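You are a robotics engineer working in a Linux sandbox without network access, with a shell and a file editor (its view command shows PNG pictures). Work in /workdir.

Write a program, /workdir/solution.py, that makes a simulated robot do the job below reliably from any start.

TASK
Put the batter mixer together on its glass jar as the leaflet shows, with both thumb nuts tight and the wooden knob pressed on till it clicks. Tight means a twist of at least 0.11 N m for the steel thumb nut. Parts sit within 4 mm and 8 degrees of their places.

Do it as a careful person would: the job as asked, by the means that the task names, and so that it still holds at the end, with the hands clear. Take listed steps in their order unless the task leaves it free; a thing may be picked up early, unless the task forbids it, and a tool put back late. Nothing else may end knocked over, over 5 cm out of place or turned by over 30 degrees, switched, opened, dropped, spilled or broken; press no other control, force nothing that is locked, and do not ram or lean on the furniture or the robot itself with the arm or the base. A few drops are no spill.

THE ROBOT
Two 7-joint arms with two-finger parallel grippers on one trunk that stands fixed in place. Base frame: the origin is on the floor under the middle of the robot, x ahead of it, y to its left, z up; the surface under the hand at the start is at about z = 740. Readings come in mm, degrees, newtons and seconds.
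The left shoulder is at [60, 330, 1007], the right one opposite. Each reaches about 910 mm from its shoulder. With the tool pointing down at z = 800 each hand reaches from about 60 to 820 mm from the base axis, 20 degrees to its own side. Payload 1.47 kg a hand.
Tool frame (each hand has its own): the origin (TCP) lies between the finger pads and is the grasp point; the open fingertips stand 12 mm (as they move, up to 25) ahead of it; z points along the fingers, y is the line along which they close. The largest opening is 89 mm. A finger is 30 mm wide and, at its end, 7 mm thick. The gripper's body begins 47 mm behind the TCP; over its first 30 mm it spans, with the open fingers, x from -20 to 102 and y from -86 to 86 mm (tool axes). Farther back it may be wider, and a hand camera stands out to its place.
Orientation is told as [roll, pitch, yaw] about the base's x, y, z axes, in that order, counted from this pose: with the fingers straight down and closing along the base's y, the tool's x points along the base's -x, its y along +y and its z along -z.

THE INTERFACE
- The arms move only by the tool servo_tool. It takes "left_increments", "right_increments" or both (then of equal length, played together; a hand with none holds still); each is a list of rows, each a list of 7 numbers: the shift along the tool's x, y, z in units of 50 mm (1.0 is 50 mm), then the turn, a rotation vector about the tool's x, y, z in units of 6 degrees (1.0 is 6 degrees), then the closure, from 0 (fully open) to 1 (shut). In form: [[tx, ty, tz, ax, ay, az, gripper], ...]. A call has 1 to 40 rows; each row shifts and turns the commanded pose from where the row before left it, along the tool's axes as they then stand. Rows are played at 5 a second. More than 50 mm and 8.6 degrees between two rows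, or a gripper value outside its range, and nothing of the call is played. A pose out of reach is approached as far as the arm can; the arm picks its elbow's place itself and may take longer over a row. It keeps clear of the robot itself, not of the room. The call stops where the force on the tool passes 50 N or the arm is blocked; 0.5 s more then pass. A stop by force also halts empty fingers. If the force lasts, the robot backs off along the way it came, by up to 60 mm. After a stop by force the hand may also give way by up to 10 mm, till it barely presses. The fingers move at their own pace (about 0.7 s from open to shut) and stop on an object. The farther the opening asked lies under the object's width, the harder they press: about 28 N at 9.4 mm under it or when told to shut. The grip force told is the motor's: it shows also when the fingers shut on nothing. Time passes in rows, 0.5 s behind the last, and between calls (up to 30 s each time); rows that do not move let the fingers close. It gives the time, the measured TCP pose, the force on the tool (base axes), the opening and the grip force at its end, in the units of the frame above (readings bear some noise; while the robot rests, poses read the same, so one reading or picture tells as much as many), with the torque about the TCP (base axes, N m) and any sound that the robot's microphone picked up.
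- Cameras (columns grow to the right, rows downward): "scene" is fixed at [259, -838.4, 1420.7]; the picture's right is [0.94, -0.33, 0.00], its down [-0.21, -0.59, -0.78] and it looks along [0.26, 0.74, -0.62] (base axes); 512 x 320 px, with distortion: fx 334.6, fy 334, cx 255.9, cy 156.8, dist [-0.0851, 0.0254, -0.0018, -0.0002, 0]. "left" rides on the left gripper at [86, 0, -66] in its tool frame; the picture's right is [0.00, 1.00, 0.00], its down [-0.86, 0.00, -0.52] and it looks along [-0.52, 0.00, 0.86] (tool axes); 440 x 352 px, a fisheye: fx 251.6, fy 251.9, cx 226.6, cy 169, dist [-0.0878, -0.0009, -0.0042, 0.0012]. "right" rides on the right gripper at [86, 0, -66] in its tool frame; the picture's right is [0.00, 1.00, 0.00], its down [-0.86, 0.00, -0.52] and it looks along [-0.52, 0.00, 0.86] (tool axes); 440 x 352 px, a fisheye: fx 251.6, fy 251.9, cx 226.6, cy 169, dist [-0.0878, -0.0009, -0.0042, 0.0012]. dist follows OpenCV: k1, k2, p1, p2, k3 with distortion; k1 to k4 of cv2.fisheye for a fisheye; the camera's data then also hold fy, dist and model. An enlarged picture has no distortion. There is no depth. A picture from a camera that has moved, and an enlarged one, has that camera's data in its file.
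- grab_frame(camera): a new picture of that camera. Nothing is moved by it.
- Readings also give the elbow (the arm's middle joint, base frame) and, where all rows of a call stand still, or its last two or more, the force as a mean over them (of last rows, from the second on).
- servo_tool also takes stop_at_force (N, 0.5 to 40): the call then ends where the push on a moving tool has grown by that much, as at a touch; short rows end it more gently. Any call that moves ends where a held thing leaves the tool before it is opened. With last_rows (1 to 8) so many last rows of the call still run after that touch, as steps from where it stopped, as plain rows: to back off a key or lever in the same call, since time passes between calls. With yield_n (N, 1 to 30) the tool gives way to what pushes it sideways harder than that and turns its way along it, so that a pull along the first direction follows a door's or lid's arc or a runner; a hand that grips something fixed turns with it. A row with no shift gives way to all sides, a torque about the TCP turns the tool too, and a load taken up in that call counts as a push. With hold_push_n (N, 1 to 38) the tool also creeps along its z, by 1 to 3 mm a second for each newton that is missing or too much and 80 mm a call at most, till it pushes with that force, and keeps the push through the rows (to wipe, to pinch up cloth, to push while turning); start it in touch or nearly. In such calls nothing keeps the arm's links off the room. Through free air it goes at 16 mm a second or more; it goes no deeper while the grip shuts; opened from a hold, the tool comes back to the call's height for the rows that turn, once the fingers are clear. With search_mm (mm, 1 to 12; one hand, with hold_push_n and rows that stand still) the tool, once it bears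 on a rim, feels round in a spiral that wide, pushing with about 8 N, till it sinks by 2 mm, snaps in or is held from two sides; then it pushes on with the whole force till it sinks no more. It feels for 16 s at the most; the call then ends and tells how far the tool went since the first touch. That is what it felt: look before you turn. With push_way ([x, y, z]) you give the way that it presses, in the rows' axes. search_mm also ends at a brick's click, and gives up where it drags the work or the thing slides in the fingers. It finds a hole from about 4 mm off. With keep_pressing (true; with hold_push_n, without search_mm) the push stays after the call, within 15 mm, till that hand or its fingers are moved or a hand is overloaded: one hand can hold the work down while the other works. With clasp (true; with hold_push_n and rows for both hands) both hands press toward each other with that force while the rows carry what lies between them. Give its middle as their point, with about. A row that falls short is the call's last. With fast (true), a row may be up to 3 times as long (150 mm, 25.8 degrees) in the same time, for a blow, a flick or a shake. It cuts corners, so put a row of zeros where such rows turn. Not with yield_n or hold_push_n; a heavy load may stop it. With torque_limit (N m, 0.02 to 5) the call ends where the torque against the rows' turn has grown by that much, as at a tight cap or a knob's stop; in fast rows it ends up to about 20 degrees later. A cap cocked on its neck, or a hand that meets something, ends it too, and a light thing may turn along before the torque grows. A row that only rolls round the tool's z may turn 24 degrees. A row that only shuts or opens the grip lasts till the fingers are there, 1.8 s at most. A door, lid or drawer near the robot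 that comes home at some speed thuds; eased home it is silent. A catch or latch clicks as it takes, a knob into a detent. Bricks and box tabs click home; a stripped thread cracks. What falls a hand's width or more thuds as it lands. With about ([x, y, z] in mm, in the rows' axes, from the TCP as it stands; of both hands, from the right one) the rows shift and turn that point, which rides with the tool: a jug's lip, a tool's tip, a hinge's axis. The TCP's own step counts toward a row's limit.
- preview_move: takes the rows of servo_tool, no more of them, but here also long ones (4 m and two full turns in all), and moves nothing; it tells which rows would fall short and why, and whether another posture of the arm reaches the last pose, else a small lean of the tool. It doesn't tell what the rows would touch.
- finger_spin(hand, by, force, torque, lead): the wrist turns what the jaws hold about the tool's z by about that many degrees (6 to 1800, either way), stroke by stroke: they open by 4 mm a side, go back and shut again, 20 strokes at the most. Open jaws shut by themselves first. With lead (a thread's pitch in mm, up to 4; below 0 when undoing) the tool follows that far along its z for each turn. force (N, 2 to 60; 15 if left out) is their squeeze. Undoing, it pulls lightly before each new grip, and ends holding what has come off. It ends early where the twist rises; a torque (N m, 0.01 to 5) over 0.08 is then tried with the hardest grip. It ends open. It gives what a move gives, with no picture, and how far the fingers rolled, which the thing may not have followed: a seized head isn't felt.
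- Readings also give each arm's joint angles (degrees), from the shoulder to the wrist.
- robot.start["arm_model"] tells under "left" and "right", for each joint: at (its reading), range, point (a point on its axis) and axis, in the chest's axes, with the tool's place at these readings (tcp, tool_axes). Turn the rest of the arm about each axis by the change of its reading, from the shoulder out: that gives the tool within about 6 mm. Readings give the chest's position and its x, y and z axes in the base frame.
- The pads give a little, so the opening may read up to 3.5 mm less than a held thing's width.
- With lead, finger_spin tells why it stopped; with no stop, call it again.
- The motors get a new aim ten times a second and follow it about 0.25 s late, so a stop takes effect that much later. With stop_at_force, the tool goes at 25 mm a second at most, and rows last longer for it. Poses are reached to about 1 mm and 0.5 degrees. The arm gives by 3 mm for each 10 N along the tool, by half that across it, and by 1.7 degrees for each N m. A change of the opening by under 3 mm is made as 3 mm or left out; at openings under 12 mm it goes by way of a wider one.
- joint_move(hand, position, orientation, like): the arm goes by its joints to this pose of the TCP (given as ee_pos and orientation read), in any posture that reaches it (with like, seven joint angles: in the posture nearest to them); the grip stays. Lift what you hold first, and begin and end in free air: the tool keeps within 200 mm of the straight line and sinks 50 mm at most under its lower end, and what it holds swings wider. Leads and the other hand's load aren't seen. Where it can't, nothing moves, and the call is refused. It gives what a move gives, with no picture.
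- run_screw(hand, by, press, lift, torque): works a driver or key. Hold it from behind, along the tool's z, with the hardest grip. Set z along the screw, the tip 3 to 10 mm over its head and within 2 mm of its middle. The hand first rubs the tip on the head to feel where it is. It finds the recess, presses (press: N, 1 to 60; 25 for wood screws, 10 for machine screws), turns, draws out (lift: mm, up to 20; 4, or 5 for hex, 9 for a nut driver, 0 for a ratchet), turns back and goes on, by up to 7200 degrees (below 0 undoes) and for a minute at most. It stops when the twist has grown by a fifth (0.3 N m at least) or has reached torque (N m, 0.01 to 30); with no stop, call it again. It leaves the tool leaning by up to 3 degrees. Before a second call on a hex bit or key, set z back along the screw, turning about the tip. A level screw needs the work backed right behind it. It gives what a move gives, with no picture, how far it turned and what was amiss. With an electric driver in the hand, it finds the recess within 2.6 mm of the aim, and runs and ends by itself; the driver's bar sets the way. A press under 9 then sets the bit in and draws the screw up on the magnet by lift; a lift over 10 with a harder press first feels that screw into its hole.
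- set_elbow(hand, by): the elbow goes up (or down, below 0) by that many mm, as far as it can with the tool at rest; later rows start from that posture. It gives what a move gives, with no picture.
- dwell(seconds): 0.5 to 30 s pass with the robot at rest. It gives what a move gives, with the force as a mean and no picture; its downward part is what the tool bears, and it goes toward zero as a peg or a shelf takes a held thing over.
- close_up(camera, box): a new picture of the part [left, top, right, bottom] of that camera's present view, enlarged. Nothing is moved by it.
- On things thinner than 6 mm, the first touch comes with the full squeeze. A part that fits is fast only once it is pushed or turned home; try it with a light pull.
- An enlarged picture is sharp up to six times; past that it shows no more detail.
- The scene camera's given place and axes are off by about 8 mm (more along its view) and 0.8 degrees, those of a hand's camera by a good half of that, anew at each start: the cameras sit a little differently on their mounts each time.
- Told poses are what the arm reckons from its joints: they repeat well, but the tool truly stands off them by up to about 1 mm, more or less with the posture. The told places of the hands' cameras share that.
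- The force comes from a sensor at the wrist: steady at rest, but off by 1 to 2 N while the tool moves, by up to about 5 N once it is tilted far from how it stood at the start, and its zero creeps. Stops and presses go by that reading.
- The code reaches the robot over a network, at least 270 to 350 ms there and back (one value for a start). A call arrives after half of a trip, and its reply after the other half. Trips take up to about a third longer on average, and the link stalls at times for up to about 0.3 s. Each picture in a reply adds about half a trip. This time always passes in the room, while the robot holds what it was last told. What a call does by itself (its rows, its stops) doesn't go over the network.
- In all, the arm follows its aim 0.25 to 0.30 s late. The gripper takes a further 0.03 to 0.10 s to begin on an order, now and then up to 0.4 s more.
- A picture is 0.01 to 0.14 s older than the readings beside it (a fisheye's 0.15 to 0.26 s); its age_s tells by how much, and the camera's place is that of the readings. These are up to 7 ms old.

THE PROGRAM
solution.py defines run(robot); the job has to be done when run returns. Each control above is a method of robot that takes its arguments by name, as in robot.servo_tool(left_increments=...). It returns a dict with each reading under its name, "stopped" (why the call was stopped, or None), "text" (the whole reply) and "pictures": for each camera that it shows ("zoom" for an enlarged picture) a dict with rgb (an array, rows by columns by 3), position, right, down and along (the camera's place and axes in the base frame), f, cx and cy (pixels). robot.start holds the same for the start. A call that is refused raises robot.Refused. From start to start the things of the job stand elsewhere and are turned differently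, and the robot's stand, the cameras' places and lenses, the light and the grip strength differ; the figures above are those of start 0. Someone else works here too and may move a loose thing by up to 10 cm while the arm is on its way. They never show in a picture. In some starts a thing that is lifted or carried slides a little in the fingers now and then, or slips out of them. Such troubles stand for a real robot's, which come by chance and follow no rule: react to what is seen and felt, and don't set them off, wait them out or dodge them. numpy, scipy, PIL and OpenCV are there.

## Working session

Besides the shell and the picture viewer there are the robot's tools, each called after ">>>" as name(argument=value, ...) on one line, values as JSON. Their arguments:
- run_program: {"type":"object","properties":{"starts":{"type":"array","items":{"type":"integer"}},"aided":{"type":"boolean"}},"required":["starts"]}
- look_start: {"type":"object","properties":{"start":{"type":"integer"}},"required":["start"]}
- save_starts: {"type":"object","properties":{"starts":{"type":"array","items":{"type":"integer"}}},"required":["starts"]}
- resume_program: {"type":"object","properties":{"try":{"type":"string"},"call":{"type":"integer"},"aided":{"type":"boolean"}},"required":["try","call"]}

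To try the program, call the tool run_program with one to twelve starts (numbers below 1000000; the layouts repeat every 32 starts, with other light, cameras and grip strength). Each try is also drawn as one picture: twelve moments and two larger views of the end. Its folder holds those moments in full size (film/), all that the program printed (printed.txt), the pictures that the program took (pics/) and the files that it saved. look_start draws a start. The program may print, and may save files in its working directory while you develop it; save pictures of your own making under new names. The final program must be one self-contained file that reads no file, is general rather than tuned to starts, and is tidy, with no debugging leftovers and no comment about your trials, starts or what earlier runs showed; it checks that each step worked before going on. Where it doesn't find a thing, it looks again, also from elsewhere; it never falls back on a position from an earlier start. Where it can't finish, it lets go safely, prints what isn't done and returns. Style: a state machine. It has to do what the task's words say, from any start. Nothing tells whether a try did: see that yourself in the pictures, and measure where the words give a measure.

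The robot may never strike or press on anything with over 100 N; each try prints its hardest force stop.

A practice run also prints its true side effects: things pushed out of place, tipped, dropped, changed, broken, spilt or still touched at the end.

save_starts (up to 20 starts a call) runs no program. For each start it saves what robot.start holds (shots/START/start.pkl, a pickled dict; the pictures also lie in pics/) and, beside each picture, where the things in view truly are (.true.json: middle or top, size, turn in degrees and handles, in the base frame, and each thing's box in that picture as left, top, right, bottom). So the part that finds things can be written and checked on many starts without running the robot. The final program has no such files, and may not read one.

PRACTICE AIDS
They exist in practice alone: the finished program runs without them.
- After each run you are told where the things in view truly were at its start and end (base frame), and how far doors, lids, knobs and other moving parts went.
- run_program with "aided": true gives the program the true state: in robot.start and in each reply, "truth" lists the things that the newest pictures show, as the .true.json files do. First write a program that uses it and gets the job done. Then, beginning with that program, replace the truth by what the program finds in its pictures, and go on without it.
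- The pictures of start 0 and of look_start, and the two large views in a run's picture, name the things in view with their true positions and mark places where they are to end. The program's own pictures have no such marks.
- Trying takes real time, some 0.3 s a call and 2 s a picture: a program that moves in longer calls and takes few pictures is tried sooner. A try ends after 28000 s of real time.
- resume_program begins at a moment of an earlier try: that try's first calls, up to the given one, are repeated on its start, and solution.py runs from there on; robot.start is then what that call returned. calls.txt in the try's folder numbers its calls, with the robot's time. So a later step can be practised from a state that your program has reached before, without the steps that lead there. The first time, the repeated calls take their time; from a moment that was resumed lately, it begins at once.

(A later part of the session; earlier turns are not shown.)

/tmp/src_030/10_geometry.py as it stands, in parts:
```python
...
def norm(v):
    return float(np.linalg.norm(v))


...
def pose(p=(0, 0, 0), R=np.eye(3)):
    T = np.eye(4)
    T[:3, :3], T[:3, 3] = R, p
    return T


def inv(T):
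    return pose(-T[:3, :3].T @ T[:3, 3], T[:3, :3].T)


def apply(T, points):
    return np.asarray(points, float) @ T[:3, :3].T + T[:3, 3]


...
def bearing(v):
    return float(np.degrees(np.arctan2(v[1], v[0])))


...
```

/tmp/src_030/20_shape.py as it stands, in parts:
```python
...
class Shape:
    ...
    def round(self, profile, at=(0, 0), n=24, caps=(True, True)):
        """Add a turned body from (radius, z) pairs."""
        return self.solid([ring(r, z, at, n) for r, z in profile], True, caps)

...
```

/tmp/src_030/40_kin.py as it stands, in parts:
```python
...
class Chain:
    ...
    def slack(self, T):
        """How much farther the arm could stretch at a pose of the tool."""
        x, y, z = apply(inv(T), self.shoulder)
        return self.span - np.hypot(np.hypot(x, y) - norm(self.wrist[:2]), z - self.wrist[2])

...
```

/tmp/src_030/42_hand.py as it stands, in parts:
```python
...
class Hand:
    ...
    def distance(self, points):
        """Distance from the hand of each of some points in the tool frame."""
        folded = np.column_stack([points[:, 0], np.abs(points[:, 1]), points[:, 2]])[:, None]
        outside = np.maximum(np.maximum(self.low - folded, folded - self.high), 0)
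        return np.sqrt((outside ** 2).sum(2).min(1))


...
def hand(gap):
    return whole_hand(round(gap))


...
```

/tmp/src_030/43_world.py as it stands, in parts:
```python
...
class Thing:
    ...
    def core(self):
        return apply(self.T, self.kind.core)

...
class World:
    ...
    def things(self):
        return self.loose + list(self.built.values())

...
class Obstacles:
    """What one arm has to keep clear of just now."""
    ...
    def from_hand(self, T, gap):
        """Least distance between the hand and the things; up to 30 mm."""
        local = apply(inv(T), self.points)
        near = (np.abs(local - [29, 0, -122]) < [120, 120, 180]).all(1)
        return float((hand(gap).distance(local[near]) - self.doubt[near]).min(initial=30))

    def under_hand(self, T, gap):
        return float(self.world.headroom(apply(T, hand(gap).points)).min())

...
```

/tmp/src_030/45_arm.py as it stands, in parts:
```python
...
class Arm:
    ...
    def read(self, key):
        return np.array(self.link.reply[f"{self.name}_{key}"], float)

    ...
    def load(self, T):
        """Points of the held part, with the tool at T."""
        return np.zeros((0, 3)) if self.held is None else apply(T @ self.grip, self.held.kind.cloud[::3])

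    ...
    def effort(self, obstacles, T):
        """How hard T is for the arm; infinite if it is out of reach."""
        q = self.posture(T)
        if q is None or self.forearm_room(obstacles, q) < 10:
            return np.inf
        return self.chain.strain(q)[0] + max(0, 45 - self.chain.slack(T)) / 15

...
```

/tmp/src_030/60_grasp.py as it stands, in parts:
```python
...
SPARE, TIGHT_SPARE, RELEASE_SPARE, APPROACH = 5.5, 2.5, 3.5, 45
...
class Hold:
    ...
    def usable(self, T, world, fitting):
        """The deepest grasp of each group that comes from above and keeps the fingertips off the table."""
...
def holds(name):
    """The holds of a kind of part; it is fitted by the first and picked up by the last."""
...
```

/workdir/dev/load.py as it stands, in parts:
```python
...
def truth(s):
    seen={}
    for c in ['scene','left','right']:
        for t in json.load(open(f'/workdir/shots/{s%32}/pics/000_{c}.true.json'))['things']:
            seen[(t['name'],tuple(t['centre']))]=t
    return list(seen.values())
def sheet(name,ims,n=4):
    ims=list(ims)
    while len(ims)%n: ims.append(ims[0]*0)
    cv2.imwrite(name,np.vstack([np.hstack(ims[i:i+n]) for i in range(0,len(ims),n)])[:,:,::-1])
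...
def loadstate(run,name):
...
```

```bash
cd /workdir && cat > /tmp/g.py <<'EOF'
exec(open('/workdir/dev/load.py').read())
from collections import Counter
for run,st in (('030_start11','135_plan'),('030_start6','73_plan')):
    job=loadstate(run,st);w=job.world;thing=job.part;hold=holds('beater')[-1]
    print(run,thing.core,thing.T[:3,2],thing.T[:3,0],[(t.kind.name,t.core.round(),t.doubt) for t in w.things() if norm(t.core-thing.core)<220])
    ob=Obstacles(w,None,thing)
    for g in hold.usable(thing.T,w,False):
        T=thing.T@g.T
        if abs(T[2,1])>.3: continue
        r=[]
        for spare in (SPARE,TIGHT_SPARE):
            gap=g.width+2*spare
            r+=[min(ob.from_hand(T @ pose([0, 0, -back]), gap) for back in (0, APPROACH / 2, APPROACH)),ob.under_hand(T,gap),hand(gap).distance(apply(inv(g.T), thing.kind.cloud)).min()]
        sl=[a.chain.slack(T) for a in job.arms]
        if abs(g.T[2,3]-45)<8 or 1: print(T[:3,3],T[:3,2],'side %.0f'%bearing(T[:3,0]),g.width,np.array(r),np.array(sl),[round(a.effort(ob,T),1) for a in job.arms] if r[3]>0 else '')
EOF
python3 /tmp/g.py | awk 'NR<=1 || /030_/ || NR%3==0' | cut -c1-260 | head -70
```

```text
030_start11 [724.39 -42.03 767.34] [-0.93 -0.35 -0.12] [ 0.33 -0.63 -0.7 ] [('bridge', array([ 620., -229.,  764.]), 0.0), ('brass gear', array([573., 102., 762.]), 6.0), ('brass gear', array([688.,  75., 761.]), 6.0), ('beater', array([724., -42., 767.]), 0.0
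[740.18 -36.11 782.57] [-0.37 -0.13 -0.92] side 21 31.3 [-8.    1.9   5.44 -8.    1.68  2.44] [-118.15 -118.92] 
[758.6  -29.14 782.92] [-0.37 -0.13 -0.92] side 21 31.3 [-8.    2.46  5.44 -8.    2.21  2.44] [-132.52 -138.6 ] 
[742.62 -35.18 781.04] [-0.13 -0.05 -0.99] side 21 31.3 [-8.    2.43  5.44 -8.    2.19  2.44] [-73.89 -54.13] 
[728.53 -40.52 780.58] [ 0.11  0.05 -0.99] side 21 31.3 [0.   2.15 5.44 0.   1.91 2.44] [-21.55  25.93] 
[745.47 -34.1  780.81] [ 0.11  0.05 -0.99] side 21 31.3 [0.   2.38 5.44 0.   2.14 2.44] [-32.96   7.84] 
[730.09 -39.94 782.69] [ 0.35  0.14 -0.93] side 21 31.3 [0.   2.08 5.44 0.   1.86 2.44] [13.15 81.09] 
[748.15 -33.1  782.96] [ 0.35  0.14 -0.93] side 21 31.3 [0.   2.36 5.44 0.   2.13 2.44] [ 1.89 61.83] 
[731.76 -39.3  782.8 ] [ 0.56  0.22 -0.8 ] side 21 31.3 [0.   1.97 5.44 0.   1.78 2.44] [ 38.85 120.9 ] 
[745.79 -33.99 782.85] [ 0.56  0.22 -0.8 ] side -159 31.3 [0.   1.56 5.44 0.   1.56 2.44] [ 30.76 106.07] 
[724.47 -42.07 783.18] [ 0.56  0.22 -0.8 ] side -159 31.3 [0.   1.89 5.44 0.   1.89 2.44] [ 42.99 128.67] 
[742.25 -35.33 782.56] [ 0.35  0.14 -0.93] side -159 31.3 [0.   1.96 5.44 0.   1.73 2.44] [ 5.6  68.11] 
[724.19 -42.17 782.29] [ 0.35  0.14 -0.93] side -159 31.3 [0.   1.68 5.44 0.   1.46 2.44] [16.75 87.37] 
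[739.9  -36.21 780.07] [ 0.11  0.05 -0.99] side -159 31.3 [0.   1.64 5.44 0.   1.4  2.44] [-29.16  13.79] 
[753.86 -30.92 780.37] [-0.13 -0.05 -0.99] side -159 31.3 [0.   1.97 5.44 0.   1.7  2.44] [-82.11 -66.11] 
[736.93 -37.34 780.88] [-0.13 -0.05 -0.99] side -159 31.3 [0.   2.27 5.44 0.   2.03 2.44] [-69.76 -48.05] 
[752.34 -31.51 782.5 ] [-0.37 -0.13 -0.92] side -159 31.3 [6.57 1.83 5.44 6.57 1.61 2.44] [-127.6 -131.9] [inf, inf]
[734.29 -38.35 783.07] [-0.37 -0.13 -0.92] side -159 31.3 [0.   2.4  5.44 0.   2.18 2.44] [-113.62 -112.65] 
030_start6 [382.73  12.38 771.2 ] [ 0.28  0.92 -0.28] [-0.08 -0.27 -0.96] [('crank', array([476.,  96., 761.]), 6.0), ('beater', array([383.,  12., 771.]), 0.0), ('beater', array([583.,  94., 773.]), 6.0), ('knob', array([ 340., -178.,  766.]), 6.0), ('jar', a
[378.92   0.19 783.06] [ 0.08  0.23 -0.97] side -107 43.2 [-6.    4.25  5.55 -6.    3.59  2.55] [234.7  316.51] 
[373.68 -16.98 780.72] [ 0.08  0.23 -0.97] side -107 43.2 [-5.58  1.92  5.55 -2.58  1.25  2.55] [224.22 331.9 ] 
[377.64  -4.   781.79] [-0.   -0.02 -1.  ] side -107 43.2 [-6.    5.55  5.55 -6.    4.86  2.55] [267.31 265.13] 
[381.68   9.19 781.09] [-0.08 -0.27 -0.96] side -107 43.2 [-6.    1.92  5.55 -6.    1.26  2.55] [299.44 191.95] 
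[376.37  -8.14 783.25] [-0.08 -0.27 -0.96] side -107 43.2 [-6.    4.08  5.55 -6.    3.42  2.55] [292.89 208.44] 
[380.71   6.02 782.15] [-0.15 -0.5  -0.85] side -107 43.2 [-6.    1.88  5.55 -6.    1.3   2.55] [313.92 133.81] 
[375.42 -11.16 787.21] [-0.15 -0.5  -0.85] side -107 43.2 [-6.    6.95  5.55 -6.    6.36  2.55] [309.71 150.42] 
[379.21   1.1  781.46] [-0.21 -0.69 -0.69] side -107 43.2 [-6.    2.01  5.55 -6.    1.55  2.55] [317.    80.84] 
[376.31  -8.2  788.75] [-0.21 -0.69 -0.69] side 73 43.2 [ -6.   -11.93   5.55  -6.   -11.93   2.55] [316.74  90.14] 
[381.69   9.21 781.27] [-0.21 -0.69 -0.69] side 73 43.2 [ -6.   -19.4    5.55  -6.   -19.4    2.55] [318.01  72.76] 
[376.94  -6.26 784.1 ] [-0.15 -0.5  -0.85] side 73 43.2 [-6.    3.83  5.55 -6.    3.25  2.55] [310.88 145.77] 
[382.81  12.91 782.45] [-0.15 -0.5  -0.85] side 73 43.2 [-6.    2.19  5.55 -6.    1.6   2.55] [315.54 127.03] 
[378.06  -2.63 781.57] [-0.08 -0.27 -0.96] side 73 43.2 [-6.    2.4   5.55 -6.    1.74  2.55] [295.05 203.28] 
[374.13 -15.47 782.05] [-0.   -0.02 -1.  ] side 73 43.2 [-6.    5.81  5.55 -6.    5.12  2.55] [261.38 275.78] 
[379.4    1.73 781.66] [-0.   -0.02 -1.  ] side 73 43.2 [-6.    5.41  5.55 -6.    4.73  2.55] [270.18 259.78] 
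[375.45 -11.18 781.18] [ 0.08  0.23 -0.97] side 73 43.2 [-6.    2.37  5.55 -4.61  1.71  2.55] [227.83 326.73] 
[380.62   5.77 784.48] [ 0.08  0.23 -0.97] side 73 43.2 [-6.    5.68  5.55 -6.    5.01  2.55] [237.97 311.47] 
```

>>> look_start(start=11)

```text
time_s: 0.0
left_ee_pos: [477.0, 122.5, 1045.5]
left_orientation: [-0.1, 0.0, 0.1]
left_force: [0.0, 0.0, 0.0]
left_wrist_torque: [0.0, 0.0, 0.0]
left_finger_gap: 88.9
left_gripper_force: 0.1
left_joint angles: [25.1, -2.7, 1.4, 107.1, 0.1, 75.6, -153.5]
left_elbow: [94.1, 312.9, 1302.0]
right_ee_pos: [405.9, -221.9, 1025.7]
right_orientation: [0.0, -0.1, 0.1]
right_force: [0.0, 0.0, 0.0]
right_wrist_torque: [0.0, 0.0, 0.0]
right_finger_gap: 88.9
right_gripper_force: 0.1
right_joint angles: [78.3, -37.0, -47.3, 128.0, -26.7, 80.2, -137.7]
right_elbow: [68.1, -482.0, 1262.8]
chest position: [-0.1, -0.2, 1007.2]
chest axes: [[1.0, 0.0004, 0.0], [-0.0004, 1.0, 0.0], [0.0, 0.0, 1.0]]
pictures: runs/032_start11/pics/000_scene.png, runs/032_start11/pics/000_right.png, runs/032_start11/pics/000_left.png
```

View /workdir/runs/032_start11/pics/000_scene.png

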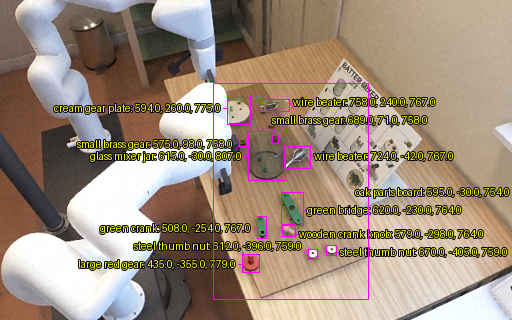

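```bash
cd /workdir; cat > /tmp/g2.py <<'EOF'
exec(open('/workdir/dev/load.py').read())
for run,st,s in (('030_start11','135_plan',11),('030_start6','73_plan',6)):
    job=loadstate(run,st);w=job.world;thing=job.part
    print(thing.core,thing.T[:3,2])
    for t in w.things(): print('  ',t.kind.name,t.core.round(),t.T[:3,2],t.doubt,'%.0f'%cKDTree(thing.cloud).query(t.cloud)[0].min())
    print('sheet',w.sheet[[0,24,47]],w.sheet[[-48,-24,-1]],'%.0f'%cKDTree(thing.cloud).query(w.sheet)[0].min())
    for t in truth(s): print('     ',t['name'],t['centre'],t.get('size'),t.get('turn'))
EOF
python3 /tmp/g2.py
```

```text
[724.39 -42.03 767.34] [-0.93 -0.35 -0.12]
   plate [594. 260. 764.] [-0.  0.  1.] 0.0 252
   red gear [ 433. -352.  761.] [0. 0. 1.] 6.0 345
   bridge [ 620. -229.  764.] [0. 0. 1.] 0.0 110
   crank [ 506. -251.  761.] [0. 0. 1.] 6.0 214
   brass gear [573. 102. 762.] [-0.12 -0.28  0.95] 6.0 174
   brass gear [688.  75. 761.] [-0.24 -0.17  0.96] 6.0 95
   beater [724. -42. 767.] [-0.93 -0.35 -0.12] 0.0 0
   thumb nut [ 609. -393.  762.] [-0.29 -0.17  0.94] 6.0 318
   thumb nut [ 667. -403.  761.] [-0.2  -0.14  0.97] 6.0 323
   knob [ 576. -294.  764.] [-0.54  0.83  0.13] 6.0 229
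   stand [705. 225. 764.] [-0. -0.  1.] 0.0 234
   stand [706. 144. 764.] [-0.01  0.01  1.  ] 6.0 155
   rails [ 620. -229.  756.] [0. 0. 1.] 0.0 136
   jar [615. -29. 764.] [ 0. -0.  1.] 0.0 1
   beater [600.  -6. 823.] [ 0.01 -0.04  1.  ] 0.0 78
sheet [[ 831.85 -295.95  741.84]
 [ 823.92  -81.63  740.55]
 [ 816.31  123.76  739.32]] [[ 966.77 -289.36 1006.35]
 [ 958.84  -75.04 1005.06]
 [ 951.24  130.35 1003.82]] 50
      wire beater [724.0, -42.0, 767.0] [45.0, 45.0, 126.0] None
      wire beater [758.0, 240.0, 767.0] [45.0, 45.0, 126.0] None
      cream gear plate [594.0, 260.0, 775.0] [126.0, 126.0, 46.0] None
      small brass gear [575.0, 98.0, 758.0] [23.0, 23.0, 12.0] None
      small brass gear [689.0, 71.0, 758.0] [23.0, 23.0, 12.0] None
      large red gear [435.0, -355.0, 779.0] [47.0, 47.0, 54.0] None
      green bridge [620.0, -230.0, 764.0] [126.0, 28.0, 8.0] None
      green crank [508.0, -254.0, 767.0] [70.0, 22.0, 30.0] None
      steel thumb nut [670.0, -405.0, 759.0] [27.0, 27.0, 14.0] None
      steel thumb nut [612.0, -396.0, 759.0] [27.0, 27.0, 14.0] None
      wooden crank knob [579.0, -298.0, 764.0] [25.0, 25.0, 36.0] None
      glass mixer jar [615.0, -30.0, 807.0] [122.0, 122.0, 110.0] None
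      oak parts board [595.0, -30.0, 754.0] [860.0, 340.0, 28.0] None
[382.73  12.38 771.2 ] [ 0.28  0.92 -0.28]
   plate [476. 278. 764.] [0. 0. 1.] 0.0 159
   red gear [ 638. -370.  769.] [-0.   -0.34  0.94] 6.0 398
   bridge [ 520. -230.  764.] [0.01 0.   1.  ] 0.0 189
   crank [476.  96. 761.] [0. 0. 1.] 6.0 44
   brass gear [652. -87. 761.] [-0.11  0.24  0.96] 6.0 252
   brass gear [ 587. -216.  761.] [-0.21 -0.05  0.98] 6.0 260
   beater [383.  12. 771.] [ 0.28  0.92 -0.28] 0.0 0
   beater [583.  94. 773.] [-0.57  0.82 -0.03] 6.0 162
   thumb nut [ 386. -311.  761.] [0.05 0.2  0.98] 6.0 254
   thumb nut [ 625. -310.  762.] [-0.24  0.19  0.95] 6.0 354
   knob [ 340. -178.  766.] [ 0.93 -0.24  0.27] 6.0 124
   stand [603. 227. 764.] [0.   0.02 1.  ] 6.0 243
   stand [603. 142. 764.] [-0.01  0.    1.  ] 6.0 202
   rails [ 520. -230.  756.] [0.01 0.   1.  ] 0.0 207
   jar [512. -28. 764.] [0. 0. 1.] 6.0 53
sheet [[ 733.18 -256.66  742.63]
 [ 713.94  -43.06  741.55]
 [ 695.49  161.64  740.52]] [[ 867.81 -243.2  1007.02]
 [ 848.56  -29.6  1005.95]
 [ 830.11  175.1  1004.91]] 301
      wire beater [383.0, 12.0, 771.0] [45.0, 45.0, 126.0] None
      wire beater [585.0, 88.0, 771.0] [45.0, 45.0, 126.0] None
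      cream gear plate [477.0, 278.0, 775.0] [126.0, 126.0, 46.0] None
      small brass gear [655.0, -91.0, 758.0] [23.0, 23.0, 12.0] None
      small brass gear [582.0, -220.0, 758.0] [23.0, 23.0, 12.0] None
      large red gear [634.0, -376.0, 779.0] [47.0, 47.0, 54.0] None
      green bridge [520.0, -230.0, 764.0] [126.0, 28.0, 8.0] None
      green crank [479.0, 93.0, 767.0] [70.0, 22.0, 30.0] None
      steel thumb nut [619.0, -313.0, 759.0] [27.0, 27.0, 14.0] None
      steel thumb nut [382.0, -315.0, 759.0] [27.0, 27.0, 14.0] None
      wooden crank knob [333.0, -182.0, 763.0] [25.0, 25.0, 36.0] None
      glass mixer jar [515.0, -30.0, 807.0] [122.0, 122.0, 110.0] None
      oak parts board [495.0, -30.0, 754.0] [860.0, 340.0, 28.0] None
```

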